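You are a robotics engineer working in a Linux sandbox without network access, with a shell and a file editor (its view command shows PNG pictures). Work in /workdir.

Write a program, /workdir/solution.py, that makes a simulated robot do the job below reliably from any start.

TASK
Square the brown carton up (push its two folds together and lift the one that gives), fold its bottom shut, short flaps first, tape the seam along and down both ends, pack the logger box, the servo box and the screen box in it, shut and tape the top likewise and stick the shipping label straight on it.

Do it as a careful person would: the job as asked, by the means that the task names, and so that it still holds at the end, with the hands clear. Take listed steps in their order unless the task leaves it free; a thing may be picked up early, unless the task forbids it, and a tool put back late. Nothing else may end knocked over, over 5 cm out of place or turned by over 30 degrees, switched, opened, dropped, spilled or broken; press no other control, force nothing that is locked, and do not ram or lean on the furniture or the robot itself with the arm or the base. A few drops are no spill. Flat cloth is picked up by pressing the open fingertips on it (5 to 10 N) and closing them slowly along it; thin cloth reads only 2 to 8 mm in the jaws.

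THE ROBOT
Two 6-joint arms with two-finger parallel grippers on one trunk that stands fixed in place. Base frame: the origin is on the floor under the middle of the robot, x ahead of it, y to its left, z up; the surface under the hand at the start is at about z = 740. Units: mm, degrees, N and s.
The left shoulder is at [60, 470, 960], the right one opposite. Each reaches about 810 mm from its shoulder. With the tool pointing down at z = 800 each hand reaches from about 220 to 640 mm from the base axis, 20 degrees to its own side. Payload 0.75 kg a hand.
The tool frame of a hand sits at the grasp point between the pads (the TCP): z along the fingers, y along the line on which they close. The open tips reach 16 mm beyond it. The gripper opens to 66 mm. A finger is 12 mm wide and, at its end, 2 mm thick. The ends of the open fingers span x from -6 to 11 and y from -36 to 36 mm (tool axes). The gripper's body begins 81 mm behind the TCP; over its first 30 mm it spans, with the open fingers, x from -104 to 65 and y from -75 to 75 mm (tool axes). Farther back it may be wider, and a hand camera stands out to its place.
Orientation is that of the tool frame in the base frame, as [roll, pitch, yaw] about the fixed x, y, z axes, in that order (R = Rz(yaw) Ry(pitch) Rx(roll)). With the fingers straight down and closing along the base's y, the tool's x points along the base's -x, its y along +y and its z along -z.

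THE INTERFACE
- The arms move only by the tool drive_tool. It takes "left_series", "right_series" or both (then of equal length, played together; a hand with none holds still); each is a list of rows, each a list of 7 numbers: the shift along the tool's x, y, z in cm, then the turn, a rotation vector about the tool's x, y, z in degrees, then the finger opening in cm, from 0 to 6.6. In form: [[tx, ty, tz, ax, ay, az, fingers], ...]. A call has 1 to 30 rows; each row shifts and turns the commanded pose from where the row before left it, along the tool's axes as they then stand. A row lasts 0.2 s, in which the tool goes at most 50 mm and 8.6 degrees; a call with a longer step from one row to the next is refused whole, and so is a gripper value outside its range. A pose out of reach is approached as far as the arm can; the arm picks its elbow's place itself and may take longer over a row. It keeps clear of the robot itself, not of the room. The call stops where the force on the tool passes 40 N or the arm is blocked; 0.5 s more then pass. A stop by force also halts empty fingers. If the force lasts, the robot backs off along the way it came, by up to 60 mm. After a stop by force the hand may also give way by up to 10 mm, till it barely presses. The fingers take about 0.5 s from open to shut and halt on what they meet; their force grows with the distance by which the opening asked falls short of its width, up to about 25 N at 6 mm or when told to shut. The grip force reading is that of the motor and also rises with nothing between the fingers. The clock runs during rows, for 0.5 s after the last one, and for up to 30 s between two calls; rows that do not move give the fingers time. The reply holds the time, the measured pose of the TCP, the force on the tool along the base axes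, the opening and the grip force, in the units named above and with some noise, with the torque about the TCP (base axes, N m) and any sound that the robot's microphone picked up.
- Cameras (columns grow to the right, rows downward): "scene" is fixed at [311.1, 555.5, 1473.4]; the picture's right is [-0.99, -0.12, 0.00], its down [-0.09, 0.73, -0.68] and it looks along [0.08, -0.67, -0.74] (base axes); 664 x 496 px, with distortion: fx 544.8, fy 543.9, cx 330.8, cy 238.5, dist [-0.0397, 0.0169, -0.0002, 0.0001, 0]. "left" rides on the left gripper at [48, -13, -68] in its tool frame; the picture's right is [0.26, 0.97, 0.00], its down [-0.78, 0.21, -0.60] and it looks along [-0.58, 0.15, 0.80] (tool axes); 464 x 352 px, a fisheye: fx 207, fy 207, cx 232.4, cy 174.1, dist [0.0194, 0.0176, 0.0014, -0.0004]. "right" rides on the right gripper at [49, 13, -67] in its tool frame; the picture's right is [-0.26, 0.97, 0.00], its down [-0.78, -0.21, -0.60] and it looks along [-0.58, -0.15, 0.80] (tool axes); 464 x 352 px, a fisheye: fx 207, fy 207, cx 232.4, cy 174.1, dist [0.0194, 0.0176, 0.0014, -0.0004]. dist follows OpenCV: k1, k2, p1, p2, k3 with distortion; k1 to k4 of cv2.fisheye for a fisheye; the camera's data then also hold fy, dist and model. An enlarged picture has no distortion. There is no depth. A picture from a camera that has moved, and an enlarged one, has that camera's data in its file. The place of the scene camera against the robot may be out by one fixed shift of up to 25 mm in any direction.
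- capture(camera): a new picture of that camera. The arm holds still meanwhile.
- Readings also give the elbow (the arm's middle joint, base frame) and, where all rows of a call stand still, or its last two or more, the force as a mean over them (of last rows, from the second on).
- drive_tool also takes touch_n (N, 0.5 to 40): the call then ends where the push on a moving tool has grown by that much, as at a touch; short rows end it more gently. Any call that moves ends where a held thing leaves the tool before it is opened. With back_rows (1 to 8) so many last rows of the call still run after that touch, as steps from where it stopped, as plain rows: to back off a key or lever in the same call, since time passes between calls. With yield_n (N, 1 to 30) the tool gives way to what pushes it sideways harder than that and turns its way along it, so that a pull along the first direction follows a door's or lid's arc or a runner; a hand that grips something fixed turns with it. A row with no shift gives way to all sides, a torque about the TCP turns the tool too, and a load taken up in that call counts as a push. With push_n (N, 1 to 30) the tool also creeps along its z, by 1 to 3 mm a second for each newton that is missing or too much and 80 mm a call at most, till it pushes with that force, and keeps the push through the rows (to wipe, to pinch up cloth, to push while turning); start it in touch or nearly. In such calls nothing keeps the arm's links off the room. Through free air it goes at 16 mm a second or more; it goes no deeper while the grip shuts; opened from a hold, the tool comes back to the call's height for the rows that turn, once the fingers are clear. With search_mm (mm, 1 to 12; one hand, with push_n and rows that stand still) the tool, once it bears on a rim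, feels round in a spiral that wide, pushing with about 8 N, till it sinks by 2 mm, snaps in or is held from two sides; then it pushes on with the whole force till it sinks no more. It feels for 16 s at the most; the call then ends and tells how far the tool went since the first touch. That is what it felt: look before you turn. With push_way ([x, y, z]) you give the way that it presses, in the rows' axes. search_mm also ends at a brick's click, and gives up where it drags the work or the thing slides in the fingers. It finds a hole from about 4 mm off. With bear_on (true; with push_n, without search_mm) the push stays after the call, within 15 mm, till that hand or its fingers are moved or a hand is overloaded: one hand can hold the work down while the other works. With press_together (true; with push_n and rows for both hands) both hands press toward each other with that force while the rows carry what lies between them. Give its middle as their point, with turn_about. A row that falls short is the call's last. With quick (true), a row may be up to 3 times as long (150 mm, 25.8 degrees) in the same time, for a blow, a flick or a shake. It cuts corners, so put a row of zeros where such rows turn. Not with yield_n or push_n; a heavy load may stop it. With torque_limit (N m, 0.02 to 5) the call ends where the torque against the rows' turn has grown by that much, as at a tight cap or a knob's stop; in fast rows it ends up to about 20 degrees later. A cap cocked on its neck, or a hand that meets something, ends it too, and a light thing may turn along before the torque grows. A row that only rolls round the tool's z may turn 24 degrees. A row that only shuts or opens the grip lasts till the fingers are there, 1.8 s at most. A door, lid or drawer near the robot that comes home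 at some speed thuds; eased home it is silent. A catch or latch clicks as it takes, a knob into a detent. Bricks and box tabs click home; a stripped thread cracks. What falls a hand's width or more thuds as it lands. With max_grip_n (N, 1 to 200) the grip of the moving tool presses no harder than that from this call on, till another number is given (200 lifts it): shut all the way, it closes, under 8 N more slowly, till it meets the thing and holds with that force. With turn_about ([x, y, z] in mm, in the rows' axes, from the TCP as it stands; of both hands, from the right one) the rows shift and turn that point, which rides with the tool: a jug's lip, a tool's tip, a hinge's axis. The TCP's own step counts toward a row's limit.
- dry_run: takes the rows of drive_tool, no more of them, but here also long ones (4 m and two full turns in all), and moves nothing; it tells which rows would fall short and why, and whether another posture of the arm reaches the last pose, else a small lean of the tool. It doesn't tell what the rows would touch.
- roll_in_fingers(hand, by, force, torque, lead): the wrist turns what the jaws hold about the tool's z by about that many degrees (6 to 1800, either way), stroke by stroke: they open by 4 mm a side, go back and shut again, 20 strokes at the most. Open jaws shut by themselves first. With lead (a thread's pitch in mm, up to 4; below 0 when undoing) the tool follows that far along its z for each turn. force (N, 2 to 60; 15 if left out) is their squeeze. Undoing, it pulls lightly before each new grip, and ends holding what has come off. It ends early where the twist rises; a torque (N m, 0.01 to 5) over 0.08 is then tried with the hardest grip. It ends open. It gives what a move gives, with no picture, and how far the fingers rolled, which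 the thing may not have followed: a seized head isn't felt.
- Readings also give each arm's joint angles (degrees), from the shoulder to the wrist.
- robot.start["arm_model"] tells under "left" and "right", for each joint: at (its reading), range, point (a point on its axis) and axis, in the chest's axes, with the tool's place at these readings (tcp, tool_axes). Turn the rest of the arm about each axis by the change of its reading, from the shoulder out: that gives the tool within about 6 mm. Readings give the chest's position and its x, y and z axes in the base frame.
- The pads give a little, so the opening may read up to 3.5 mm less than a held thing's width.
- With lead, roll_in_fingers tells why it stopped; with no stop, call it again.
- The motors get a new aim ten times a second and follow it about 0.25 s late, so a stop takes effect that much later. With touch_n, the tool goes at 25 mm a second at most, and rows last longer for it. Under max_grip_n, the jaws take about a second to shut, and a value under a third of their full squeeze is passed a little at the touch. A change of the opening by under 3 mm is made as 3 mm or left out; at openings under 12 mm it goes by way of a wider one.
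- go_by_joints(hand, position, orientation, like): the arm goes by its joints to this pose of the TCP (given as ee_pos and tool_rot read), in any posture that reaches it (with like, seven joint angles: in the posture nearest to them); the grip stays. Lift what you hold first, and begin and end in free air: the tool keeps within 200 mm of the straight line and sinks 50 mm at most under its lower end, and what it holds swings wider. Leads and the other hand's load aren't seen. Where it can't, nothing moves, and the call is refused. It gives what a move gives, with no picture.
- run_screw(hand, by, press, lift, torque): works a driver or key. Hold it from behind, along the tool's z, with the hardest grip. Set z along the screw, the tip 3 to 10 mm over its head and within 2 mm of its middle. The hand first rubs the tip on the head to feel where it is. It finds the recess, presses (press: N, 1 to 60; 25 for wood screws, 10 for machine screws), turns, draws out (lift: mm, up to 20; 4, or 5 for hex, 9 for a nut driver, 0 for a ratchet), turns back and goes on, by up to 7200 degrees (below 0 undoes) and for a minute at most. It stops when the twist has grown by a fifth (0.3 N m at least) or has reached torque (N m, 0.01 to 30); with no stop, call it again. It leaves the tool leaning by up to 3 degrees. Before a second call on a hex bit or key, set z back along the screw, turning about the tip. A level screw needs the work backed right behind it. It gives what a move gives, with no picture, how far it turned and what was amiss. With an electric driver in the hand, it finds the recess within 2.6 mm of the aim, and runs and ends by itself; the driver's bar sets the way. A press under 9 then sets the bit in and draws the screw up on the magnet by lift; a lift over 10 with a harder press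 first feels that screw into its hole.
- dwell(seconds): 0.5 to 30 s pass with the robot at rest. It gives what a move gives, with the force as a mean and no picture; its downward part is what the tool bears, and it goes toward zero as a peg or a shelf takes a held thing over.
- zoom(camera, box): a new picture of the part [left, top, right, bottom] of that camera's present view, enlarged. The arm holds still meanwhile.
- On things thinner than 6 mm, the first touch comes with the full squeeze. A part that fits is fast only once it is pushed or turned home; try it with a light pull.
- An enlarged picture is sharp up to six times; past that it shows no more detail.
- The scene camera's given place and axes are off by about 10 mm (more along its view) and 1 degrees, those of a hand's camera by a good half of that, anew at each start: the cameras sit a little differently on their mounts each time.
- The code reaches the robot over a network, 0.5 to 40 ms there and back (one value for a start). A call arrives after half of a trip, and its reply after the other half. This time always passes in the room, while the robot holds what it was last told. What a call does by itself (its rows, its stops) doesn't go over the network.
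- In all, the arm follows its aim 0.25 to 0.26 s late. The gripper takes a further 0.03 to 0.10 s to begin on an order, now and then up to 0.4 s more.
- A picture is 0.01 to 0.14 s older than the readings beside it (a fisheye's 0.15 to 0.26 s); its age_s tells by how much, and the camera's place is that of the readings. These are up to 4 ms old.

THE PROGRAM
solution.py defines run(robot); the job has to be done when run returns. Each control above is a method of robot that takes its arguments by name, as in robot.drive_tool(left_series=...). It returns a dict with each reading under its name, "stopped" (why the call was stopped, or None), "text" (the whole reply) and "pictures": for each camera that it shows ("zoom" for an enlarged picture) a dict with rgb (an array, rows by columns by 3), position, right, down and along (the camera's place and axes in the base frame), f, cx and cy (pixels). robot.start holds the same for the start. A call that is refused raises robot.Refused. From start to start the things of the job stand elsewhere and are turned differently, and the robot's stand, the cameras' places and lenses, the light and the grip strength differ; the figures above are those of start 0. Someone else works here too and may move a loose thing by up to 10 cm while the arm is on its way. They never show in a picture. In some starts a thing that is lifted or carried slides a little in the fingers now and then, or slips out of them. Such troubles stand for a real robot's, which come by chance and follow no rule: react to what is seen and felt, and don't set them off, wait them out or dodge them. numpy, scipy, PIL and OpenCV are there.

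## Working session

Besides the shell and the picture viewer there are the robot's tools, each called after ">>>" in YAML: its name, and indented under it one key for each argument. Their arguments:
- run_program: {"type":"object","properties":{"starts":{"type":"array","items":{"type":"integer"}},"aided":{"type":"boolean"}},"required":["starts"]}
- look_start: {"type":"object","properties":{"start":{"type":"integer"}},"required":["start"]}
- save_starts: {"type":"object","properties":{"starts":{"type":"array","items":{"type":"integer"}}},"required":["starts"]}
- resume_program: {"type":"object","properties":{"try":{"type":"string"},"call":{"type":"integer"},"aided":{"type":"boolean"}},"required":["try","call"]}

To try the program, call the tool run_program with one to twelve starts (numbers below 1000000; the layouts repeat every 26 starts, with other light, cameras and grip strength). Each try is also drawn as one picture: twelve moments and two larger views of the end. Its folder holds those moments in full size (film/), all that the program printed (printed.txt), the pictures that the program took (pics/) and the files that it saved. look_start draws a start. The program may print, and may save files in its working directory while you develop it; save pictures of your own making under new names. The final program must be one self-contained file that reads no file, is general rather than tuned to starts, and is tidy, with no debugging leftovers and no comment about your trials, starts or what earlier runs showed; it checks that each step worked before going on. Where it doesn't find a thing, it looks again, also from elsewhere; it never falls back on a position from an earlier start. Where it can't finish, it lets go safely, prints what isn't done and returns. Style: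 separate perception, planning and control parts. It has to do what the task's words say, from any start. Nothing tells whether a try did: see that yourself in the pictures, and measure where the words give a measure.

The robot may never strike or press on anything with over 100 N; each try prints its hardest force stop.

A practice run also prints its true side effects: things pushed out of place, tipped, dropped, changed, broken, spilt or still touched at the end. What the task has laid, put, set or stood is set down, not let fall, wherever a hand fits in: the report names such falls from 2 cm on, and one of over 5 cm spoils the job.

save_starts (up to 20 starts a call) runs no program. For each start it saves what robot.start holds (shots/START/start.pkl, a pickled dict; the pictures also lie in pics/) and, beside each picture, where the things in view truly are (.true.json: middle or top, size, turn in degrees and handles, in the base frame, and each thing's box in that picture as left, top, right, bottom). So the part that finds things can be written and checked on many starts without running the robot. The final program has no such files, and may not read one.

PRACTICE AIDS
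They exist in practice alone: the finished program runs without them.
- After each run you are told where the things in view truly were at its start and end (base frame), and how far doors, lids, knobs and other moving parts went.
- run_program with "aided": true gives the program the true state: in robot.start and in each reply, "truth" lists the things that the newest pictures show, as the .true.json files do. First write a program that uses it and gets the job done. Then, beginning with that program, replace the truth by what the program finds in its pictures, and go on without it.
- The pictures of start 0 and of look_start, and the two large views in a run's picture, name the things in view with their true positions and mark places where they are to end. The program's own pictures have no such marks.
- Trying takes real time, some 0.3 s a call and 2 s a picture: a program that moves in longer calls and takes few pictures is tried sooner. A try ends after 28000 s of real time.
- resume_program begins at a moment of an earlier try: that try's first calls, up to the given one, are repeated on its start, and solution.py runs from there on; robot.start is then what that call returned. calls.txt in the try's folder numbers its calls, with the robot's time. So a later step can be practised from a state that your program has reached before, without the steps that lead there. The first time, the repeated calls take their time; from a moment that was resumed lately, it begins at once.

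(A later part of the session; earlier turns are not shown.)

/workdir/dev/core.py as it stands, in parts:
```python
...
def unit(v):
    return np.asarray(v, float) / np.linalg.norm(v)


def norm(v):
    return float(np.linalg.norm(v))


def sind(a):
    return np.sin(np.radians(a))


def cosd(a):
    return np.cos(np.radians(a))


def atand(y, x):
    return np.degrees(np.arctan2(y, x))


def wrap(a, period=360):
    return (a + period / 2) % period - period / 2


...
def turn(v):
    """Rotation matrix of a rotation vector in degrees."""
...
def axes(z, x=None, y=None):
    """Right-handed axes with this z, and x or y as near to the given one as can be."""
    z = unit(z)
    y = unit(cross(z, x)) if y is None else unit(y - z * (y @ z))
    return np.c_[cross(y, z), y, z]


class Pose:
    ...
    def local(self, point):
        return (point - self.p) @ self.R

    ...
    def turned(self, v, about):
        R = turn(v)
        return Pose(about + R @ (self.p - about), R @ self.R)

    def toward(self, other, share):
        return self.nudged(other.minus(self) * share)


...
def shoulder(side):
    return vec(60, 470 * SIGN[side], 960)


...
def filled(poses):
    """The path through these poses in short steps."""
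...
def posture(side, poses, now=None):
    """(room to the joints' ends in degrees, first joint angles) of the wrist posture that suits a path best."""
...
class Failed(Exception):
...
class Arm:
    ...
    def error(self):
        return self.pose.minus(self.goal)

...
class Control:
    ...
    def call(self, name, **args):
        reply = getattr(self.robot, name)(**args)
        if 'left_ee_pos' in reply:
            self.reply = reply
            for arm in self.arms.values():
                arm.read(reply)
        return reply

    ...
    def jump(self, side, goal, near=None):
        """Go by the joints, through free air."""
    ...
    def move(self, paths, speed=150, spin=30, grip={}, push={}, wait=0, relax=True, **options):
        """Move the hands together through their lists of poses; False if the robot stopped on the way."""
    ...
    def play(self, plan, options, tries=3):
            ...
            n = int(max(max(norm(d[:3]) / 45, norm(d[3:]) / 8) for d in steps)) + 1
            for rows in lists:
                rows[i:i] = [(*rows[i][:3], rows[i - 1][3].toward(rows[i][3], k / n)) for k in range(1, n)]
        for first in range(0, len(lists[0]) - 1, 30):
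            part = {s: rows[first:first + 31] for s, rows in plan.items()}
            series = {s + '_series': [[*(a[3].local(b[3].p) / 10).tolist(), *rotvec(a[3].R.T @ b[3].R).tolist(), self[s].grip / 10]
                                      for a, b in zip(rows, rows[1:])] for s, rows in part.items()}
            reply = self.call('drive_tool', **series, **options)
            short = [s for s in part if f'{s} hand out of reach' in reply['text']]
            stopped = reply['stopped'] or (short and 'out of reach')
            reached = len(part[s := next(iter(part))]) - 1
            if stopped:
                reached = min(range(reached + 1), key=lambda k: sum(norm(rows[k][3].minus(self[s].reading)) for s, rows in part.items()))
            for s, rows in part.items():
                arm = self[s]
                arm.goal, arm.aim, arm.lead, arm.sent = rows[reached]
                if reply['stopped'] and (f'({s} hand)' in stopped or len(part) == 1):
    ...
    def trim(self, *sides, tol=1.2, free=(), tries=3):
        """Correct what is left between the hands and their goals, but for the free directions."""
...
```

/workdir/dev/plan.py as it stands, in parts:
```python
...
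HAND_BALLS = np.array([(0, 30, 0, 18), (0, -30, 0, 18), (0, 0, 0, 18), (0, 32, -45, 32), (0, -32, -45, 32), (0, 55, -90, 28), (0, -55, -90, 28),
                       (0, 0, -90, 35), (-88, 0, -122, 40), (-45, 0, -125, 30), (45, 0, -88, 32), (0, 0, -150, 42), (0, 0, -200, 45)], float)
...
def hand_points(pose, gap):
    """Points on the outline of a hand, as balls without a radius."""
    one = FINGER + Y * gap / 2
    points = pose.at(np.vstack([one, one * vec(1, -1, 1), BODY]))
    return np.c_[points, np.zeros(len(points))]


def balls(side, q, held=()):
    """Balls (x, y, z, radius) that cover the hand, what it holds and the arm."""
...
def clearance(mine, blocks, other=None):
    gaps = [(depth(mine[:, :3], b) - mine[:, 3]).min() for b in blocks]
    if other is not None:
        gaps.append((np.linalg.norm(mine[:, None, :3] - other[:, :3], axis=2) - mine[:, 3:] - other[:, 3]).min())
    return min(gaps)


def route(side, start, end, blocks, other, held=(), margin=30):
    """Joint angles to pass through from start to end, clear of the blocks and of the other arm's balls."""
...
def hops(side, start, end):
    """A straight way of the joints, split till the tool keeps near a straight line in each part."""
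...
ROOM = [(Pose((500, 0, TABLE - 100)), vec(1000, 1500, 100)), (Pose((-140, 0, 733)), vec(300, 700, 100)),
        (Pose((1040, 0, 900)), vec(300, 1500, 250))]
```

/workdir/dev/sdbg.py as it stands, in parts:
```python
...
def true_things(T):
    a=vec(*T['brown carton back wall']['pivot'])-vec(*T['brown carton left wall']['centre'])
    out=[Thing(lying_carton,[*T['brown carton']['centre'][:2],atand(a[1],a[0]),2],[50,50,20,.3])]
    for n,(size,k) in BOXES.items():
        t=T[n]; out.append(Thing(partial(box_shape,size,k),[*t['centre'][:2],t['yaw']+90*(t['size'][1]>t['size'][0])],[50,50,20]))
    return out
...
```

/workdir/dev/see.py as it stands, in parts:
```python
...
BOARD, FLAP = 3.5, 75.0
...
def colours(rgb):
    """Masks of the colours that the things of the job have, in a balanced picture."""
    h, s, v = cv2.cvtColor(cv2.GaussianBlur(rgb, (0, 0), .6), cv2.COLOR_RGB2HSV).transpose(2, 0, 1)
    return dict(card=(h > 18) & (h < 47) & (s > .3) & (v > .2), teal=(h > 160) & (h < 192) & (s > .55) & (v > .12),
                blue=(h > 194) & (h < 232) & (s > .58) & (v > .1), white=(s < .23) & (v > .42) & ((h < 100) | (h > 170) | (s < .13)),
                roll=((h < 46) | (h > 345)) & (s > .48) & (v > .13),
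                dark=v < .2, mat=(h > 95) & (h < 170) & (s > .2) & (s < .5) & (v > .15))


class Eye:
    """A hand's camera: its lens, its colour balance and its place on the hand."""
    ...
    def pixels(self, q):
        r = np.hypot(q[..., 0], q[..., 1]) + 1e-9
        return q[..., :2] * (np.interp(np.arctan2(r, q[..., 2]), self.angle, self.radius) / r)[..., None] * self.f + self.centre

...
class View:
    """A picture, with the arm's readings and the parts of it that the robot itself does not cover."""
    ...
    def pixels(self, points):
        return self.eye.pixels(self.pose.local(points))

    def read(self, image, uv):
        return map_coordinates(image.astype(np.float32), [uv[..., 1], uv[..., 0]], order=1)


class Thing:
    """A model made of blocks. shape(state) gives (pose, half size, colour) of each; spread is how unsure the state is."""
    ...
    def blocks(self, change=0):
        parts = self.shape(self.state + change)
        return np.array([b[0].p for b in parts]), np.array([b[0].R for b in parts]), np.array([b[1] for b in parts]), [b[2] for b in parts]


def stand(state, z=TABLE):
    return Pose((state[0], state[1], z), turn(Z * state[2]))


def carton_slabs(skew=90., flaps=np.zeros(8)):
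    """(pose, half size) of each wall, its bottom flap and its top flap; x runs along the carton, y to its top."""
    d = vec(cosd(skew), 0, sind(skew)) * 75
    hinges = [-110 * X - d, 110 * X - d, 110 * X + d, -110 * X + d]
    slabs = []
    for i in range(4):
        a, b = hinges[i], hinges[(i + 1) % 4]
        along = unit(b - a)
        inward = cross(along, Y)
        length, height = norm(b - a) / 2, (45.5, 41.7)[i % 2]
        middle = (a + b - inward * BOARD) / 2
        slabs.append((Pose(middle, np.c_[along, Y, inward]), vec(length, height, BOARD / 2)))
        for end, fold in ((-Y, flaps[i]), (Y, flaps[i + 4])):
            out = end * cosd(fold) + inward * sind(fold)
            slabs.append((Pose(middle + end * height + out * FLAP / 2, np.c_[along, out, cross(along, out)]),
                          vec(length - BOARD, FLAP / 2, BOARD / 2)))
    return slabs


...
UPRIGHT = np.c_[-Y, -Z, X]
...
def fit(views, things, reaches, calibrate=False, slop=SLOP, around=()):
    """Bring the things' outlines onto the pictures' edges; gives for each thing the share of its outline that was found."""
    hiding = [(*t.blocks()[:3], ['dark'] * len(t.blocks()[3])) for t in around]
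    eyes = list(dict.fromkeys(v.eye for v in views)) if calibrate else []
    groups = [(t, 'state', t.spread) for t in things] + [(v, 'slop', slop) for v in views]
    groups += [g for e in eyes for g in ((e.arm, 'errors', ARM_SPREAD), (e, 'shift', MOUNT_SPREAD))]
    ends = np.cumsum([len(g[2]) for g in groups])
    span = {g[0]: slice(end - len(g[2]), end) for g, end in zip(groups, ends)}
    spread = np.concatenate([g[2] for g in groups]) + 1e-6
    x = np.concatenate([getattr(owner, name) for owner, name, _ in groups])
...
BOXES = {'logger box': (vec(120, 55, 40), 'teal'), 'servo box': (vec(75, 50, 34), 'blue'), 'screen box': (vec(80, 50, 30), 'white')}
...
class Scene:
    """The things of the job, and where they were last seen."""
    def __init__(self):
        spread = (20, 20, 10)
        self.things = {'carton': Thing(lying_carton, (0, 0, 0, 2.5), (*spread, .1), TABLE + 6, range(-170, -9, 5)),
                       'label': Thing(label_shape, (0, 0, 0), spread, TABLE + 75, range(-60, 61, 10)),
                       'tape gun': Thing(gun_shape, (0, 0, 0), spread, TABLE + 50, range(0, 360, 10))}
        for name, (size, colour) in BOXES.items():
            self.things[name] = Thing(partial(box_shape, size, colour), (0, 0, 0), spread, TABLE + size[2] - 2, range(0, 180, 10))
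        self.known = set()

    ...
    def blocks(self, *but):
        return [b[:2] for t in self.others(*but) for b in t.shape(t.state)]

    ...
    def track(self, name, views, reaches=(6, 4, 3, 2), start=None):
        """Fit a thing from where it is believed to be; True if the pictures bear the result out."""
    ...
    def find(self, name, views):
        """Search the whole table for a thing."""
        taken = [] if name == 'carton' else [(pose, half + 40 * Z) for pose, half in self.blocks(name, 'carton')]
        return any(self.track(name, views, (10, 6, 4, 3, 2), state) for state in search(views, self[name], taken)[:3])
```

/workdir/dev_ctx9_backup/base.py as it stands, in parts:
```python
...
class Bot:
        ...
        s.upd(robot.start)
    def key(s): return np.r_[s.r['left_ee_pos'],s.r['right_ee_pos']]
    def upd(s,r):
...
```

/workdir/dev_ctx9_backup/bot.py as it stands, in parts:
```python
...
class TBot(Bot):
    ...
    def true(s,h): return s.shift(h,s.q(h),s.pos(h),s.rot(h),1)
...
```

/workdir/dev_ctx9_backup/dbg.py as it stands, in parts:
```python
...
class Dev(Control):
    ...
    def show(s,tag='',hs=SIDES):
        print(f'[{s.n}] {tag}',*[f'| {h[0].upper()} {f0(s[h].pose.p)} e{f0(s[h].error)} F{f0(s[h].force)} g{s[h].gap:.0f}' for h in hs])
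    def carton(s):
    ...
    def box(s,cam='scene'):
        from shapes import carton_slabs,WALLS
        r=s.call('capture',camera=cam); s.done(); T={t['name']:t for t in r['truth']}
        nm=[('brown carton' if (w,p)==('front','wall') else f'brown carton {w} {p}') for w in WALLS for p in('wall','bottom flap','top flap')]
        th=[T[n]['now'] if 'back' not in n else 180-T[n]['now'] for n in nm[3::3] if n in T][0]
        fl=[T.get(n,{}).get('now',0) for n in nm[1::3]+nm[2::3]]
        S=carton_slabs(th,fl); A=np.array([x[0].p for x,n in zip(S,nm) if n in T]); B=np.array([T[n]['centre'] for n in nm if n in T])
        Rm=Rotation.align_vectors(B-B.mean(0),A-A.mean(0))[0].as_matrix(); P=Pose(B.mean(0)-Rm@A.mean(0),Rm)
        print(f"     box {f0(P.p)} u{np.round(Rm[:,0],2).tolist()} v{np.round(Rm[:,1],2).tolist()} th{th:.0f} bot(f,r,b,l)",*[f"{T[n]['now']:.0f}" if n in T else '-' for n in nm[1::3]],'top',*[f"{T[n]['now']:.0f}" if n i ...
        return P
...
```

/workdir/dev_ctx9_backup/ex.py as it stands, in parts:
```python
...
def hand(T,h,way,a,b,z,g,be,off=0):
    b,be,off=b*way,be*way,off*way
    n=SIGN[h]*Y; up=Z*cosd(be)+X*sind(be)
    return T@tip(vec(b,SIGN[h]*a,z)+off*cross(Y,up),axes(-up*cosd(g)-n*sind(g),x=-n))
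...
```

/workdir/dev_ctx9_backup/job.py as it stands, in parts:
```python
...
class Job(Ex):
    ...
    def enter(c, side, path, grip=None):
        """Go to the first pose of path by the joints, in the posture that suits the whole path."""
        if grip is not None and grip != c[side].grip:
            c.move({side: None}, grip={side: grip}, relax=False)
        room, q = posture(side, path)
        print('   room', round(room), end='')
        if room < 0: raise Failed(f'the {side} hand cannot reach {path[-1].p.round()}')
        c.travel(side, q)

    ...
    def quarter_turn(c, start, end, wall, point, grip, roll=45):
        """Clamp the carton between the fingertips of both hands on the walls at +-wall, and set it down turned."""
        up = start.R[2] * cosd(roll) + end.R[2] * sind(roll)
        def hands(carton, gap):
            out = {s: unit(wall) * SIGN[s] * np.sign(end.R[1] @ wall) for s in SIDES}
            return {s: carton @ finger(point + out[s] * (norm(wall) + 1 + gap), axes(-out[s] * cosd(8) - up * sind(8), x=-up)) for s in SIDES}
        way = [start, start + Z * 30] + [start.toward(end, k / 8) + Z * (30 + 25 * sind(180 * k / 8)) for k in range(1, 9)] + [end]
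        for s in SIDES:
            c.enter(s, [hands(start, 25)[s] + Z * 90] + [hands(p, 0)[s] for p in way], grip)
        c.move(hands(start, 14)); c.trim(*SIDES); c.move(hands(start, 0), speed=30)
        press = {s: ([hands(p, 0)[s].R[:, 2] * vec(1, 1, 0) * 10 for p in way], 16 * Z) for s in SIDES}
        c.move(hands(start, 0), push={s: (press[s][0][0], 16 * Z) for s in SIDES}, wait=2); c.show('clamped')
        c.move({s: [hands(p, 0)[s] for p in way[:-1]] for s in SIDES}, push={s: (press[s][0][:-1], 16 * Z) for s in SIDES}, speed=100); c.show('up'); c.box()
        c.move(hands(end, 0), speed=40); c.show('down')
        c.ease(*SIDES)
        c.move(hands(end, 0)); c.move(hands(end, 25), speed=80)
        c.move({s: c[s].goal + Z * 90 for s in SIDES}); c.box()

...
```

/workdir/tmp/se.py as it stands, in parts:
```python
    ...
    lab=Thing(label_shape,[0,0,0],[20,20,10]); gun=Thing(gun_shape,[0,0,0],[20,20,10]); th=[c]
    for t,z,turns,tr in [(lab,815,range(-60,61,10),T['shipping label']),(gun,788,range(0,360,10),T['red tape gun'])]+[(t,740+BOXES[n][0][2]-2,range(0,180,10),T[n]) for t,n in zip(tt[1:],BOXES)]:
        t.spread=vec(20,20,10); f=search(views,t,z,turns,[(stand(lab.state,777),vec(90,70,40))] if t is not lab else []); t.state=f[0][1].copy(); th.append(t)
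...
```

```bash
cd /workdir && cat > dev/ways.py <<'E'
from see import *
from itertools import product

DOWN = axes(-Z, y=Y)
NATURAL = vec(0, 0, 0, 0, 90, 0)
OTHER = {'left': 'right', 'right': 'left'}
SURVEY = {'left': [(19, 30, 86, 48, 50, 141), (17, 38, 80, -123, -70, 12), (41, 7, 131, 92, 13, -102), (75, 21, 101, -36, 40, -80),
                   (82, 35, 69, -32, 68, 104), (46, 47, 61, 53, 77, 50)],
          'right': [(-3, 27, 91, 16, 100, -99), (-2, -40, 156, 60, 52, -28), (52, 13, 119, 126, -49, 88), (69, -16, 144, -56, 40, -30),
                    (77, 32, 84, -30, 89, 89), (29, 28, 72, 40, 92, 105)]}
PATCHES = {'left': [(560, 20, -35), (460, 190, -30), (360, 480, 0)], 'right': [(570, -170, 30), (480, -330, 10), (440, -500, 0)]}
FLAT = Pose((330, 70, TABLE), turn(-90 * Z))
WORK = (Pose((330, 30, TABLE)), vec(145, 320, 100))


def finger(point, R, y=0, back=0):
    """Tool pose with these axes that puts the point of a finger, y from the middle and back from its end, at point."""
    return Pose(point - R @ vec(0, y, 16 - back), R)


def lookout(side, target, bearing, distance, dip):
    """Tool pose from which the hand's camera sees the target beside the fingers."""
    R = turn(Z * bearing) @ turn(Y * (dip - 42)) @ DOWN
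    return Pose(target - distance * turn(Z * bearing) @ vec(cosd(dip), 0, -sind(dip)) - R @ vec(48, -13 * SIGN[side], -68), R)


def bearing(side, point):
    d = point - shoulder(side)
    return atand(d[1], d[0])


def path_room(side, poses, blocks, gap, held=np.zeros((0, 3))):
    """Least distance of the hand, of the points that it holds and of the arm from the blocks along a path."""
    least = np.inf
    for pose in filled(poses):
        q = ik(side, pose, None, None)
        if q is None:
            return -np.inf
        points = np.vstack([hand_points(pose, gap), np.c_[pose.at(held), np.zeros(len(held))], balls(side, q)[len(HAND_BALLS) - 1:]])
        least = min(least, clearance(points, blocks))
    return least


def corners(half):
    return np.array(list(product((-1, -.5, 0, .5, 1), (-1, 0, 1), (-1, 1)))) * half


def box_grasp(size, tilt, depth=16, ahead=0):
    return finger(vec(ahead + depth * sind(tilt) / 2, 0, size[2] / 2 - depth), axes(X * sind(tilt) - Z * cosd(tilt), y=Y))


class Transfer:
    """One hand's way of taking a box by a grasp (in its frame) and setting it down elsewhere, its foot this high in between."""

    def __init__(self, side, size, grasp, start, end, height):
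        self.side, self.size, self.grasp, self.end = side, size, grasp, end
        self.take, self.put = start @ grasp, end @ grasp
        self.hover = self.take - self.take.R[:, 2] * 45 + Z * 15
        lift = lambda box: box @ grasp + Z * (height + size[2] / 2 - box.p[2])
        out = (self.take.p - shoulder(side)) * vec(1, 1, 0)
        self.high = [self.take + Z * 45, lift(start) - unit(out) * np.clip(norm(out) - 500, 0, (height - TABLE - 45) / 2), lift(end)]
        self.room = posture(side, self.path)[0]

    @property
    def path(self):
        return [self.hover, self.take, *self.high, self.put]

    def clear(self, blocks, receiver=()):
        """Whether nothing is touched on the way; only the last descent may come near the receiver."""
        side, held = self.side, self.grasp.local(corners(self.size / 2))
        return (self.room > 3 and path_room(side, [self.hover, self.take], [*ROOM, *blocks, *receiver], 66) > 3
                and path_room(side, self.high, [*ROOM, *blocks, *receiver], 55, held) > 12
                and path_room(side, [self.high[-1], self.put], [*ROOM, *blocks], 66) > 3)


PACKING = {'logger box': (5, -31, 0, 13, 20), 'servo box': (24, 31, 0, 12, 5), 'screen box': (10, -31, 41, 18, 15)}


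def desk(z):
    return Pose((325, 0, z))


def facing(side, box):
    """The box's pose with its x axis pointing away from the arm."""
    return box if box.R[:, 0] @ (box.p - shoulder(side)) > 0 else box @ Pose(R=turn(180 * Z))


def plan_packing(name, box, top, blocks):
    """The best way for a box from its place into the carton whose opening is top, or None."""
    size, (x, y, z, tilt, ahead) = BOXES[name][0], PACKING[name]
    end = top @ Pose((x, y, z + size[2] / 2 - 86))
    ways = [Transfer(s, size, box_grasp(size, tilt, 12, ahead), facing(s, box), end, top.p[2] + FLAP + 17) for s in SIDES]
    ways = [w for w in ways if w.room > 15 and w.clear(blocks, [(top - Z * 9, vec(79, 114, 84))])]
    return max(ways, key=lambda w: w.room, default=None)


def plan_staging(name, box, blocks, carton, reserved, bare):
    """A way for a box to a bare spot outside the reserved blocks from which it can be packed, or None."""
    size, grasps = BOXES[name][0], []
    for side, tilt, yaw, ahead in product(SIDES, range(-10, 61, 10), (0, -10, 10, -20, 20), (0, -12)):
        start, grasp = facing(side, box @ Pose(R=turn(Z * yaw))), box_grasp(size, tilt, 16, ahead)
        room = posture(side, [start @ grasp])[0]
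        if room > 3 and path_room(side, [start @ grasp], [*ROOM, *blocks, *carton], 66) > 3:
            grasps.append((abs(tilt) + 2 * abs(yaw) - ahead + 2 * max(0, 45 - room), side, start, grasp))
    spots = {s: [] for s in SIDES}
    for side, x, y in product(SIDES, range(280, 620, 30), range(-380, 600, 30)):
        reach = norm(vec(x, y) - shoulder(side)[:2])
        spot = stand((x, y, bearing(side, vec(x, y, 0))), TABLE + size[2] / 2)
        points = np.c_[spot.at(corners(size / 2)), np.zeros(30)]
        if 250 < reach < 610 and clearance(points, reserved) > 5 and clearance(points, [*blocks, *carton]) > 28 and bare(spot, size):
            spots[side].append((norm(spot.p - box.p) + 4 * max(0, reach - 520) - 2 * min(50, clearance(points, [*blocks, *reserved])), spot))
    for _, side, start, grasp in sorted(grasps, key=lambda g: g[0])[:12]:
        for _, spot in sorted(spots[side], key=lambda s: s[0])[:8]:
            ways = (Transfer(side, size, grasp, start, spot, TABLE + height) for height in (45, 65, 110, 200))
            way = next((w for w in ways if w.clear([*blocks, *carton])), None)
            if way and plan_packing(name, spot, desk(833), blocks):
                return way
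    return None


def slide_way(start):
    """Poses of the flat carton on its way to the place where it is squared: it turns late, clear of what stood beside it."""
    return [start, Pose((start.p + FLAT.p) / 2, start.toward(FLAT, .3).R), FLAT]


def fold_tips(side, out=0, z=0, v=0, tilt=47):
    """A shut hand at the left or right fold of the flat carton, out from it and z above the table."""
    s = SIGN[side]
    return finger(vec(75 - s * (186 + out), v, z), axes(s * X * sind(tilt) - Z * cosd(tilt), x=-Y))


def plan_slide(start, blocks):
    """For each hand, its pose on the flat carton when they clamp it between its folds."""
    found, way = [], slide_way(start)
    for v in (0, -30, 30, -60, -85):
        grips, worst, inset = {}, 25, BOARD * (abs(v) > 45)
        left = fold_tips('left', -inset, 2, v)
        options = {'left': [left.turned(Z * yaw, left.at(0, 0, 16)) for yaw in (0, 15, -15)],
                   'right': [finger(vec(264 - inset + 2 * roll, v, 5), axes(-X * sind(20) - Z * cosd(20), x=roll * X)) for roll in (1, -1)]}
        for side in SIDES:
            def merit(grip):
                near = start @ (grip - X * SIGN[side] * 8)
                return min(posture(side, [near + Z * 50] + [p @ grip for p in way])[0], 25, 2 * path_room(side, [near, start @ grip], blocks, 0))
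            grips[side] = max(options[side], key=merit)
            worst = min(worst, merit(grips[side]))
        found.append((worst - abs(v) / 10, grips))
    return max(found, key=lambda f: f[0])[1]
E
cat > dev/job2.py <<'E'
from ways import *

NO_PUSH = (np.zeros(3), 16 * Z)


class Worker(Control):
    """The two hands with their cameras."""

    def __init__(self, robot):
        super().__init__(robot)
        self.eyes = {s: Eye(self[s], robot.start['pictures'][s]) for s in SIDES}
        self.scene = Scene()
        self.held = {s: () for s in SIDES}
        self.overview = []

    def obstacles(self):
        wall = min(-600, self.scene['tape gun'].state[1] - 140)
        return [*ROOM, *self.scene.blocks(), (Pose((0, wall - 300, 1000)), vec(1500, 300, 1000)),
                (Pose((500, 0, TABLE)), vec(1000, 1500, 40 if self.scene.known else 80))]

    def body(self, side):
        return balls(side, self[side].q + self[side].offset, self.held[side])

    def travel(self, side, end):
        """Go to these joint angles round all that is known."""
        for _ in range(3):
            q = self[side].q + self[side].offset
            vias = [q, *route(side, q, end, self.obstacles(), self.body(OTHER[side]), self.held[side])]
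            if all(self.jump(side, fk(side, q), q) for a, b in zip(vias, vias[1:]) for q in hops(side, a, b)):
                return
        raise Failed(f'the {side} arm is blocked')

    def fingers(self, wait=3, **grip):
        self.move(dict.fromkeys(grip), grip=grip, wait=wait)

    def enter(self, side, path, grip=None):
        """Go to the first pose of path by the joints, in the posture that suits the whole path."""
        room, q = posture(side, path)
        self.log('enter', side, round(room), q) #dbg
        if room < 0:
            raise Failed(f'the {side} hand cannot reach {path[-1].p.round()}')
        if grip is not None and grip != self[side].grip:
            self.fingers(0, **{side: grip})
        self.travel(side, q)

    def park(self, *sides):
        for s in sides:
            q = ik(s, Pose((300, SIGN[s] * 400, 1000), DOWN), NATURAL)
            if np.abs(q - self[s].q).max() > 10:
                self.travel(s, q)

    def ease(self, *sides):
        for s in sides:
            self[s].fix, self[s].push = np.zeros(6), NO_PUSH

    def look(self, side):
        return View(self.eyes[side], self.call('capture', camera=side)['pictures'][side]['rgb'], self.body(OTHER[side]))

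    def look_from(self, side, target, bearing, distance=320, dip=55):
        """A view of the target from about that bearing, in a list; the list is empty if there is no such place for the hand."""
        for off, more in product((0, 15, -15, 30, -30), (0, -10)):
            room, q = posture(side, [lookout(side, target, bearing + off, distance, dip + more)], NATURAL)
            if room > 10 and clearance(balls(side, q, self.held[side]), self.obstacles(), self.body(OTHER[side])) > 35:
                self.travel(side, q)
                return [self.look(side)]
        return []

    def look_over(self, poses=dict.fromkeys(SIDES, ())):
        """Views of the whole table, with one arm out of the way at a time."""
        views = []
        for s in SIDES:
            self.park(OTHER[s])
            for q in poses[s]:
                self.travel(s, vec(*q))
                views.append(self.look(s))
            for x, y, way in PATCHES[s]:
                views += self.look_from(s, vec(x, y, TABLE), way, 340, 60)
        self.park('right')
        return views

    def locate(self, name):
        """Look for a thing where it was, then all over the table."""
        thing = self.scene[name]
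        target = vec(*thing.state[:2], TABLE)
        side = min(SIDES, key=lambda s: norm(target - shoulder(s)))
        self.park(OTHER[side])
        views = self.look_from(side, target, bearing(side, target))
        if not (views and (self.scene.track(name, views) or self.scene.find(name, views)) or self.scene.find(name, self.look_over())):
            raise Failed(f'the {name} is not to be found')

    def still_there(self, name, *sides):
        """Whether the hands, from where they are, see the thing about where it was."""
        before = self.scene[name].state
        seen = self.scene.track(name, [self.look(s) for s in sides])
        self.compare(name) #dbg
        return seen and np.abs(self.scene[name].state - before)[:3].max() < 6

    def watch_carton(self, reaches=(14, 10, 6, 4, 3, 2)):
        """Measure the carton from both sides; False if it is not as it was believed to be."""
        carton, views = self.scene['carton'], []
        target = carton.blocks()[0].mean(0)
        for way in (65, 20):
            for s in SIDES:
                views += self.look_from(s, target, -SIGN[s] * way, 380, 45)
            if views and self.scene.track('carton', views, reaches) and carton.share > .7:
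                self.compare('carton') #dbg
                return True
        self.compare('carton') #dbg
        return False


class Job(Worker):
    def steps(self):
        return [('finding the things', self.survey), ('making room', self.make_room), ('squaring the carton', self.square),
                ('standing the carton up', self.stand_up)]

    def survey(self):
        self.fingers(0, left=66, right=66)
        for _ in range(2):
            self.overview += self.look_over(SURVEY)
            missing = self.scene.survey(self.overview)
            self.keep('survey', self.overview) #dbg
            for n in self.scene.things: self.compare(n) #dbg
            if not missing:
                return
        raise Failed(f'the {missing[0]} is not to be found')

    def box(self, name):
        return self.scene[name].shape(self.scene[name].state)[0][0]

    def carry_box(self, name, way):
        """Take a box and set it down as planned; False if it had moved or got away."""
        side, size, arm = way.side, way.size, self[way.side]
        planned = self.box(name)
        self.park(OTHER[side])
        self.enter(side, way.path, 66)
        if not self.still_there(name, side):
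            return False
        take = self.box(name) @ planned.inv() @ way.take
        self.move({side: take - take.R[:, 2] * 25})
        self.trim(side)
        if self.move({side: take}, speed=50):
            self.trim(side)
            self.show('at box', side) #dbg
            self.fingers(4, **{side: 0})
            self.log('gap', arm.gap) #dbg
        holding = lambda: abs(arm.gap - size[1]) < 8 and arm.grip == 0
        if holding():
            arm.load = (.1, 20 * Z)
            self.move({side: way.high}, speed=120)
        placed = holding()
        if placed:
            self.trim(side, tol=2)
            self.in_hand(name, side) #dbg
            self.move({side: way.put + Z * 15}, speed=80)
            self.trim(side, free=[Z], tries=1)
            self.move({side: way.put}, speed=40)
            self.show('put', side) #dbg
            placed = holding()
            self.scene[name].state = vec(*way.end.p[:2], atand(way.end.R[1, 0], way.end.R[0, 0]))
        arm.load = (0, Z)
        self.fingers(**{side: min(66, size[1] + 9)})
        self.move({side: [arm.goal + Z * 30, way.high[-1] + Z * 20] if placed else arm.goal + Z * 40}, speed=100)
        return placed

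    def bare(self, spot, size):
        return bare_share(self.overview, spot.at(corners(size / 2 + vec(15, 25, 0))) * vec(1, 1, 0) + Z * TABLE) > .6

    def stage(self, names, reserved):
        """Set boxes aside where they can be packed from; gives those for which there is no way."""
        names = list(names)
        for _ in range(2 * len(names) + 3):
            carton = self.scene.blocks(*(n for n in self.scene.things if n != 'carton'))
            plans = ((n, plan_staging(n, self.box(n), self.scene.blocks(n, 'carton'), carton, reserved, self.bare)) for n in names)
            name, way = next(((n, w) for n, w in plans if w), (None, None))
            if way is None:
                break
            self.log('stage', name, way.side, way.end.p, 'room', way.room, 'tilt', np.degrees(np.arccos(-way.take.R[2, 2])), 'z', way.high[-1].p[2]) #dbg
            if self.carry_box(name, way):
                names.remove(name)
                if self.still_there(name, way.side):
                    continue
            self.locate(name)
        return names

    def make_room(self):
        """Clear the boxes from the middle of the table and bring the flat carton there."""
        carton = self.scene['carton']
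        footprint = lambda name: np.c_[self.box(name).at(corners(BOXES[name][0] / 2)), np.zeros(30)]
        for _ in range(5):
            start = stand(carton.state)
            if norm(start.p - FLAT.p) < 25 and abs(carton.state[2] + 90) < 8:
                break
            reserved = [WORK] + [(p @ Pose((35, 0, 0)), vec(270, 125, 100)) for p in slide_way(start)]
            left = self.stage([n for n in BOXES if clearance(footprint(n), reserved) < 3], reserved)
            self.log('left in the way', left) #dbg
            self.slide(start)
            if not self.watch_carton() and not self.scene.find('carton', self.look_over()):
                raise Failed('the carton is not to be found')
        else:
            raise Failed('the flat carton does not come to the middle')
        awkward = [n for n in BOXES if clearance(footprint(n), [WORK]) < 0 or not plan_packing(n, self.box(n), desk(833), self.scene.blocks(n, 'carton'))]
        left = self.stage(awkward, [WORK])
        self.log('left awkward', left) #dbg

    def slide(self, start):
        """Clamp the flat carton between its folds and carry it just above the table."""
        grips = plan_slide(start, self.scene.blocks('carton'))
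        self.log('grips', grips['left'].p, grips['left'].R[:, 2], grips['right'].p, grips['right'].R[:, 0]) #dbg
        hands = lambda carton, out=0: {s: carton @ (grips[s] - X * SIGN[s] * out) for s in SIDES}
        way = [p + Z * 8 for p in filled(slide_way(start))]
        self.park(*SIDES)
        for s in SIDES:
            self.enter(s, [hands(start, 8)[s] + Z * 70] + [hands(p)[s] for p in way], 0)
        if not self.still_there('carton', *SIDES):
            return
        start = stand(self.scene['carton'].state)
        self.move({s: p + Z * 12 for s, p in hands(start, 8).items()}, speed=80)
        self.trim(*SIDES)
        self.move(hands(start, 6), speed=30)
        self.trim(*SIDES, tol=1)
        self.show('beside') #dbg
        press = lambda poses: {s: ([p.R[:, 0] * SIGN[s] * 8 for p in poses], 16 * Z) for s in SIDES}
        self.move(hands(start), speed=20)
        self.move(hands(start), push=press([start]), wait=2)
        self.show('clamped') #dbg
        self.move({s: [hands(p)[s] for p in way] for s in SIDES}, push=press(way), speed=70, spin=15)
        self.show('carried') #dbg
        self.move(hands(FLAT), speed=30)
        self.ease(*SIDES)
        self.move(hands(FLAT))
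        self.move({s: [p + Z * 3, p + Z * 80] for s, p in hands(FLAT, 15).items()}, speed=80)

    def square(self):
        carton = self.scene['carton']
        for height in (7.5, 6, 9, 7.5, 5, 8.5):
            if carton.state[3] < 10:
                self.push_folds(height)
            carton.spread[3] = 10
            if self.watch_carton() and carton.state[3] > 80:
                return
            carton.state[3], carton.spread[3] = 2.5, .1
            if not self.watch_carton() and not self.scene.find('carton', self.look_over()):
                raise Failed('the carton is not to be found')
            self.make_room()
        raise Failed('the folds do not give')

    def push_folds(self, height):
        """Push the folds together, lift the right one and lead it over until the creases keep the carton square."""
        left, right, carton = self['left'], self['right'], self.scene['carton']
        self.park(*SIDES)
        for s in SIDES:
            self.enter(s, [stand(carton.state) @ fold_tips(s, 10, z) for z in (80, 0)], 0)
        if not self.still_there('carton', *SIDES):
            return
        frame = stand(carton.state)
        u, v = frame.R[:, 0], frame.R[:, 1]
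        tips = lambda z: {s: frame @ fold_tips(s, out, z) for s, out in (('left', 5), ('right', 14))}
        self.move(tips(12), speed=80)
        self.trim(*SIDES)
        self.move(tips(-2), speed=30)
        height += right.pose.at(0, 0, 16)[2] - TABLE
        self.log('tip on table', left.pose.at(0, 0, 16)[2] - TABLE, right.pose.at(0, 0, 16)[2] - TABLE) #dbg
        self.move({'right': frame @ fold_tips('right', 6, height)}, speed=30)
        self.trim('right', tol=.6)
        for out in range(-1, -60, -3):
            for arm in (left, right):
                arm.fix[:3] -= .5 * v * (arm.error[:3] @ v)
            right.fix[2] -= .5 * right.error[2]
            self.move({'right': frame @ fold_tips('right', out, height), 'left': left.goal + u * 1.5 * (out < -9)}, speed=30, relax=False)
            if right.force @ u > 27:
                break
        self.show(f'pushed {out}'); self.flaps() #dbg
        self.move({'right': right.goal + Z * 24}, speed=15, relax=False)
        self.show('lifted'); self.flaps() #dbg
        tip = right.pose.at(0, 0, 16)
        hinge = tip - Z * (tip[2] - TABLE - 4.5) - u * np.sqrt(150 ** 2 - (tip[2] - TABLE - 4.5) ** 2)

        def arc(angle, r=142):
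            tilt = np.interp(angle, (90, 140), (47, 5))
            return finger(hinge + r * (u * cosd(angle) + Z * sind(angle)), axes(-u * sind(tilt) - Z * cosd(tilt), x=-v))
        self.ease(*SIDES)
        stop = left.pose - Z * 3
        self.move({'right': arc(15), 'left': stop}, speed=40, relax=False)
        self.move({'right': [arc(a) for a in range(25, 96, 10)]}, speed=40, relax=False)
        self.show('upright'); self.flaps() #dbg
        self.move({'left': [stop - u * 15 + Z * 15, stop - u * 140 + Z * 220]})
        self.move({'right': [arc(a, 143) for a in (105, 115, 125, 132, 138)]}, speed=40, wait=5, relax=False)
        self.show('over'); self.flaps() #dbg
        self.move({'right': [arc(a, min(143 + (138 - a) * .7, 175)) for a in range(130, 55, -10)]}, speed=60)
        self.move({'right': right.goal + Z * 60})
        carton.state = vec(*(hinge - 110 * u)[:2], carton.state[2], 92)

    def quarter_turn(self, start, end, wall, point, grip, roll):
        """Clamp the carton between the fingertips of both hands on the walls at +-wall, and set it down turned."""
        up = start.R[2] * cosd(roll) + end.R[2] * sind(roll)
        out = {s: unit(wall) * SIGN[s] * np.sign(end.R[1] @ wall) for s in SIDES}
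        grips = {s: finger(point + out[s] * (norm(wall) + 1), axes(-out[s] * cosd(8) - up * sind(8), x=-up)) for s in SIDES}
        hands = lambda carton, gap=0: {s: carton @ (grips[s] + out[s] * gap) for s in SIDES}
        way = [start + Z * 30] + [start.toward(end, k / 8) + Z * (30 + 25 * sind(180 * k / 8)) for k in range(1, 9)]
        press = lambda poses: {s: ([-p.R @ out[s] * 10 for p in poses], 16 * Z) for s in SIDES}
        for s in SIDES:
            self.enter(s, [hands(start, 45)[s] + Z * 60] + [hands(p)[s] for p in (start, *way, end)], grip)
        self.move(hands(start, 14))
        self.trim(*SIDES)
        self.move(hands(start), speed=30)
        self.move(hands(start), push=press([start]), wait=2)
        self.show('clamped') #dbg
        self.move({s: [hands(p)[s] for p in way] for s in SIDES}, push=press(way), speed=100)
        self.show('up') #dbg
        self.move(hands(end), speed=40)
        self.ease(*SIDES)
        self.move(hands(end))
        self.move(hands(end, 25), speed=80)
        self.move({s: self[s].goal + Z * 90 for s in SIDES})

    def stand_up(self):
        carton = self.scene['carton']
        start = stand(carton.state, TABLE + BOARD) @ Pose(vec(cosd(carton.state[3]), 0, sind(carton.state[3])) * 75)
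        end = Pose(desk(TABLE + 120.5).p, UPRIGHT)
        self.quarter_turn(start, end, 113.5 * X, vec(0, 0, 25), 66, 45)
        self.scene.things['carton'] = Thing(partial(placed_carton, UPRIGHT, end.p[2], 0), (*end.p[:2], 0, 90, 0, 0, 0, 0), (20, 20, 10, 3, 3, 3, 3, 3))
        if not self.watch_carton():
            raise Failed('the carton does not stand')
E
cat >> dev/see.py <<'E'


def bare_share(views, points):
    """How much of these points on the table shows as bare mat in the view that sees most of it."""
    shares = [0]
    for v in views:
        uv = v.pixels(points)
        shares.append((v.read(v.free, uv) * v.read(v.masks['table'], uv)).mean())
    return max(shares)
E
python3 - <<'E'
s=open('/workdir/dev/see.py').read()
s=s.replace("dark=v < .2, mat=","table=(h > 95) & (h < 230) & (s > .2) & (s < .6) & (v > .15), mat=")
open('/workdir/dev/see.py','w').write(s)
E
cat > dev/har.py <<'E'
"""development harness: logs, truth, resume"""
import pickle, glob, os, time, traceback, sys
from job2 import *
np.set_printoptions(precision=1, suppress=True, linewidth=220)
def f0(a): return '['+' '.join(f'{x:.0f}' for x in a)+']'
def f1(a): return '['+' '.join(f'{x:.1f}' for x in a)+']'
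TN={'label':'shipping label','tape gun':'red tape gun'}
WALLS=('front','right','back','left')
class Dev(Job):
    def __init__(s,robot):
        s.n=0; s.truth={}; s.fresh=set(); s.at=0; s.f=open('log.txt','a',buffering=1); s.t0=time.time()
        if robot.start.get('clock',1)>1:
            s.robot,s.reply=robot,robot.start; best=1e9
            st=os.getcwd().split('_start')[-1].split('_')[0]
            for f in sorted(glob.glob(f'/workdir/runs/*_start{st}/key_*.pkl'),key=os.path.getmtime)[-150:]:
                k=pickle.load(open(f,'rb')); d=abs(k[0]-s.reply['clock'])*.02+np.abs(k[1]-s.key()).sum()*.1
                if d<=best: best,g=d,f
            s.__dict__.update(pickle.load(open(g.replace('key_','state_'),'rb')))
            for a in s.arms.values(): a.read(robot.start)
            s.log('resumed',g,round(best,2))
        else: super().__init__(robot)
        s.upd(robot.start)
    def key(s): return np.r_[s.reply['left_ee_pos'],s.reply['right_ee_pos']]
    def save(s,tag):
        s.log('SAVED',tag,'call',s.n)
        pickle.dump((s.reply['clock'],s.key()),open(f'key_{tag}.pkl','wb'))
        pickle.dump({k:v for k,v in s.__dict__.items() if k not in('robot','reply','f','t0')},open(f'state_{tag}.pkl','wb'))
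    def log(s,*a): print(f"[{s.n} {s.reply['clock']:.0f}s]",*[f1(x) if isinstance(x,np.ndarray) and x.ndim==1 else f'{x:.2f}' if isinstance(x,float) else x for x in a],file=s.f)
    def upd(s,r):
        if r.get('truth'): s.fresh={t['name'] for t in r['truth']}
        for t in r.get('truth',[]) or []: s.truth[t['name']]=t
    def call(s,name,**k):
        s.n+=1; r=super().call(name,**k); s.upd(r)
        if r.get('stopped'): s.log('STOP',r['stopped'][:110])
        for l in r['text'].split('\n'):
            if any(w in l for w in('sound','heard','microph','short','out of reach')): s.log('>>',l[:160])
        return r
    def look(s,side):
        v=super().look(side); v.n=s.n
        with open('views.pkl','ab') as f: pickle.dump(dict(n=s.n,side=side,raw=cv2.imencode('.png',v.raw)[1],q=v.q,gap=v.gap,other=v.other,truth={n:s.truth[n] for n in s.fresh},
              things={n:(t.shape,t.state.copy(),t.spread.copy(),t.level,t.turns) for n,t in s.scene.things.items()}),f)
        return v
    def keep(s,tag,x): pickle.dump(s.eyes,open('eyes.pkl','wb')); s.log(*[f'{h} {f1(s[h].errors)} {f1(s.eyes[h].shift)}' for h in SIDES])
    def show(s,tag='',*hs): s.log(tag,*[f'| {h[0].upper()} {f0(s[h].pose.p)} e{f0(s[h].error)} F{f0(s[h].force)} g{s[h].gap:.0f}' for h in hs or SIDES])
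    def now(s,n): return s.truth.get('brown carton '+n,{}).get('now',np.nan)
    def true_carton(s):
        T={n:s.truth[n] for n in s.fresh}
        nm=[('brown carton' if (w,p)==('front','wall') else f'brown carton {w} {p}') for w in WALLS for p in('wall','bottom flap','top flap')]
        th=[T[n]['now'] if 'back' not in n else 180-T[n]['now'] for n in nm[3::3] if n in T]
        if not th or sum(n in T for n in nm)<4: return None,'?'
        fl=[T.get(n,{}).get('now',0) for n in nm[1::3]+nm[2::3]]
        S=carton_slabs(th[0],fl); A=np.array([x[0].p for x,n in zip(S,nm) if n in T]); B=np.array([T[n]['centre'] for n in nm if n in T])
        R=Rotation.align_vectors(B-B.mean(0),A-A.mean(0))[0].as_matrix(); P=Pose(B.mean(0)-R@A.mean(0),R)
        g=lambda L:' '.join(f"{T[n]['now']:.0f}" if n in T else '-' for n in L)
        fw=P.at(-75*cosd(th[0]),0,-75*sind(th[0]))
        return P,f"c{f1(P.p)} fw{f0(fw)} u{atand(R[1,0],R[0,0]):.1f}/{R[2,0]:.2f} vz{R[2,1]:.2f} th{th[0]:.1f} bot {g(nm[1::3])} top {g(nm[2::3])}"
    def flaps(s):
        if s.truth:
            if not any('carton' in n for n in s.fresh): s.call('capture',camera='scene')
            s.log('   true',s.true_carton()[1])
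    def compare(s,name):
        t=s.scene[name]; k=s.truth.get(TN.get(name,name)); tr=''
        if name=='carton': tr=s.true_carton()[1] if s.truth else ''
        elif k:
            yaw=k['yaw']+(90 if name=='label' or (name in BOXES and k['size'][1]>k['size'][0]) else 0)
            tr=f"err {f1(np.r_[t.state[:2]-k['centre'][:2],wrap(t.state[2]-yaw,360 if name=='tape gun' else 180)])} z{k['centre'][2]:.0f} t{k.get('tilt')}"+('' if TN.get(name,name) in s.fresh else ' (old)')
        s.log('  see',name,t.state,f'share {t.share:.2f}',tr)
    def in_hand(s,name,side):
        k=s.truth.get(TN.get(name,name))
        if k: s.log('  in hand',name,s[side].pose.local(vec(*k['centre'])),'tilt',k.get('tilt'),'gap',s[side].gap,'' if TN.get(name,name) in s.fresh else '(old)')
    def go(s,last=99):
        steps=s.steps(); ok='ok'
        try:
            while s.at<min(last,len(steps)):
                s.log('=====',steps[s.at][0]); steps[s.at][1](); s.at+=1; s.save(s.at)
        except Failed as e: ok=f'FAILED {steps[s.at][0]}: {e}'; s.log(ok)
        except Exception: ok='CRASH '+traceback.format_exc()[-300:]; s.log(traceback.format_exc())
        print(ok,f"| {s.n} calls {s.reply['clock']:.0f}s sim {time.time()-s.t0:.0f}s real")
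E
cat > solution.py <<'E'
import sys; sys.path.insert(0,'/workdir/dev')
from har import *
def run(robot):
    Dev(robot).go()
E
cat > tmp/plan1.py <<'E'
"""offline check of staging/slide plans on all layouts from truth"""
import sys,json,glob,time; sys.path.insert(0,'/workdir/dev')
from har import *
def scene(i):
    t={}
    for f in glob.glob(f'/workdir/shots/{i}/pics/*.true.json'):
        for k in json.load(open(f))['things']: t[k['name']]=k
    S=Scene(); g=lambda n:vec(*t['brown carton '+n]['centre'][:2])
    u=unit(g('back wall')-g('left wall')); S['carton'].state=vec(*(g('back wall')-150*u),atand(u[1],u[0]),2.5); S.known.add('carton')
    for n in ('label','tape gun',*BOXES):
        k=t.get(TN.get(n,n))
        if k: S[n].state=vec(*k['centre'][:2],k['yaw']+(90 if n=='label' or (n in BOXES and k['size'][1]>k['size'][0]) else 0)); S.known.add(n)
    return S
if __name__=='__main__':
  for i in map(int,sys.argv[1:]) if sys.argv[1:] else range(26):
    S=scene(i); t0=time.time(); out=[]
    box=lambda n:S[n].shape(S[n].state)[0][0]
    foot=lambda n:np.c_[box(n).at(corners(BOXES[n][0]/2)),np.zeros(30)]
    bare=lambda spot,size: not(spot.p[0]>430 and 230<spot.p[1]<500)
    def stage(names,res):
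        while names:
            carton=S.blocks(*(n for n in S.things if n!='carton'))
            n,w=next(((n,w) for n,w in((n,plan_staging(n,box(n),S.blocks(n,'carton'),carton,res,bare)) for n in names) if w),(None,None))
            if not w: out.append(f'STUCK{names}'); break
            out.append(f"{n[:3]}:{w.side[0]}t{np.degrees(np.arccos(-w.take.R[2,2])):.0f}r{w.room:.0f}h{w.high[-1].p[2]-w.put.p[2]:.0f}{f0(w.end.p[:2])}"); names.remove(n); S[n].state=vec(*w.end.p[:2],atand(w.end.R[1,0],w.end.R[0,0]))
    start=stand(S['carton'].state); res=[WORK]+[(p@Pose((35,0,0)),vec(270,125,100)) for p in slide_way(start)]
    stage([n for n in BOXES if clearance(foot(n),res)<3],res)
    g=plan_slide(start,S.blocks('carton')); way=slide_way(start)
    out.append(f"| v{g['right'].at(0,0,16)[1]:.0f} "+' '.join(f"r{posture(s,[p@g[s] for p in way])[0]:.0f}c{path_room(s,[p@g[s] for p in way],S.blocks('carton'),0):.0f}" for s in SIDES)+' |')
    S['carton'].state[:3]=(330,70,-90)
    stage([n for n in BOXES if clearance(foot(n),[WORK])<0 or not plan_packing(n,box(n),desk(833),S.blocks(n,'carton'))],[WORK])
    out.append('sq %.0f'%path_room('right',[FLAT@fold_tips('right',14,0)],S.blocks('carton'),0))
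    out.append(''.join((w.side[0] if (w:=plan_packing(n,box(n),desk(833),S.blocks(n,'carton'))) else '-') for n in BOXES))
    print(i,*out,f'{time.time()-t0:.0f}s',flush=True)
E
python3 tmp/plan1.py
```

```text
0 | v0 r29c71 r35c84 | log:lt0r8h45[550 220] scr:rt20r8h110[400 -380] STUCK['servo box'] sq 21 l-r 6s
1 log:lt0r39h45[370 430] | v0 r32c83 r42c89 | ser:lt20r16h45[550 220] scr:rt30r5h110[490 -350] sq 44 llr 1s
2 ser:lt0r26h45[370 430] | v0 r27c84 r42c16 | log:lt0r10h45[550 220] scr:rt40r4h65[550 -230] sq 104 llr 1s
3 log:lt30r8h65[430 430] | v0 r18c55 r41c15 | ser:lt20r6h45[550 220] scr:rt20r16h45[550 -260] sq 92 llr 1s
4 log:lt0r41h45[370 430] | v0 r31c83 r29c28 | ser:lt20r5h45[550 220] scr:rt30r3h110[520 -350] sq 57 llr 1s
5 log:lt0r31h45[430 430] ser:lt30r10h45[550 220] | v-30 r22c65 r30c21 | scr:rt30r17h110[430 -350] sq 33 llr 1s
6 log:lt0r15h45[430 430] | v0 r22c83 r35c109 | STUCK['servo box'] sq 81 l-r 3s
7 log:lt0r33h45[430 430] | v0 r29c89 r39c30 | scr:rt40r4h110[520 -320] STUCK['servo box'] sq 52 l-r 1s
8 log:lt0r42h45[340 430] ser:lt0r17h45[550 220] | v0 r22c58 r40c112 | STUCK['screen box'] sq 120 ll- 1s
9 ser:lt20r13h45[550 220] | v0 r26c47 r41c15 | log:lt40r4h110[430 430] STUCK['screen box'] sq 58 ll- 1s
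10 | v0 r33c164 r39c59 | log:lt40r6h45[550 220] scr:rt40r7h110[490 -350] STUCK['servo box'] sq 44 l-r 7s
11 log:lt0r17h45[430 430] ser:lt0r36h45[310 520] | v-60 r21c101 r23c18 | scr:rt40r3h65[550 -290] sq 82 llr 1s
12 log:lt0r36h45[340 430] | v0 r20c57 r26c102 | ser:lt30r10h45[550 220] scr:lt50r4h65[550 520] sq 62 lll 1s
13 log:lt0r24h45[430 430] | v-60 r17c91 r23c104 | ser:lt40r11h45[550 220] STUCK['screen box'] sq 111 ll- 1s
14 ser:lt0r35h45[400 430] | v0 r35c88 r44c112 | log:lt60r3h45[550 220] sq 85 llr 1s
15 log:lt0r39h45[400 430] | v0 r26c80 r41c15 | scr:rt40r4h45[550 -170] STUCK['servo box'] sq 58 l-r 1s
16 log:lt0r36h45[310 430] ser:lt0r17h45[550 220] scr:lt0r31h45[460 520] | v0 r27c57 r40c155 | sq 126 lll 1s
17 log:lt0r42h45[370 430] | v0 r28c64 r44c63 | ser:lt20r13h45[550 220] STUCK['screen box'] sq 58 ll- 1s
18 log:lt0r39h45[340 430] ser:lt0r17h45[550 220] | v0 r32c78 r42c59 | scr:rt20r6h110[460 -380] sq 57 llr 1s
19 log:lt0r30h45[430 430] scr:lt20r13h65[550 520] | v0 r18c57 r41c15 | ser:lt20r15h45[550 220] sq 128 lll 1s
20 ser:lt0r26h45[430 430] | v0 r34c96 r36c96 | log:lt50r4h45[580 520] scr:lt20r6h45[550 220] sq 72 lll 1s
21 log:lt30r17h45[430 430] scr:lt0r16h45[550 220] STUCK['servo box'] | v0 r32c67 r30c30 | STUCK['servo box'] sq 5 l-l 13s
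22 log:lt0r42h45[370 430] ser:lt0r31h65[310 550] scr:lt0r16h45[550 520] | v-85 r23c88 r36c191 | sq 121 lll 1s
23 log:lt0r37h45[340 430] scr:lt0r14h45[550 220] | v0 r29c78 r36c52 | ser:lt50r5h45[550 520] sq 103 lll 6s
24 log:lt0r36h45[430 430] | v0 r27c89 r37c15 | ser:lt30r16h45[550 220] scr:rt40r4h200[460 -380] sq 57 llr 1s
25 log:lt0r32h45[430 430] | v-85 r29c110 r39c5 | ser:lt20r5h45[550 220] scr:rt30r8h110[550 -290] sq 40 llr 1s
```

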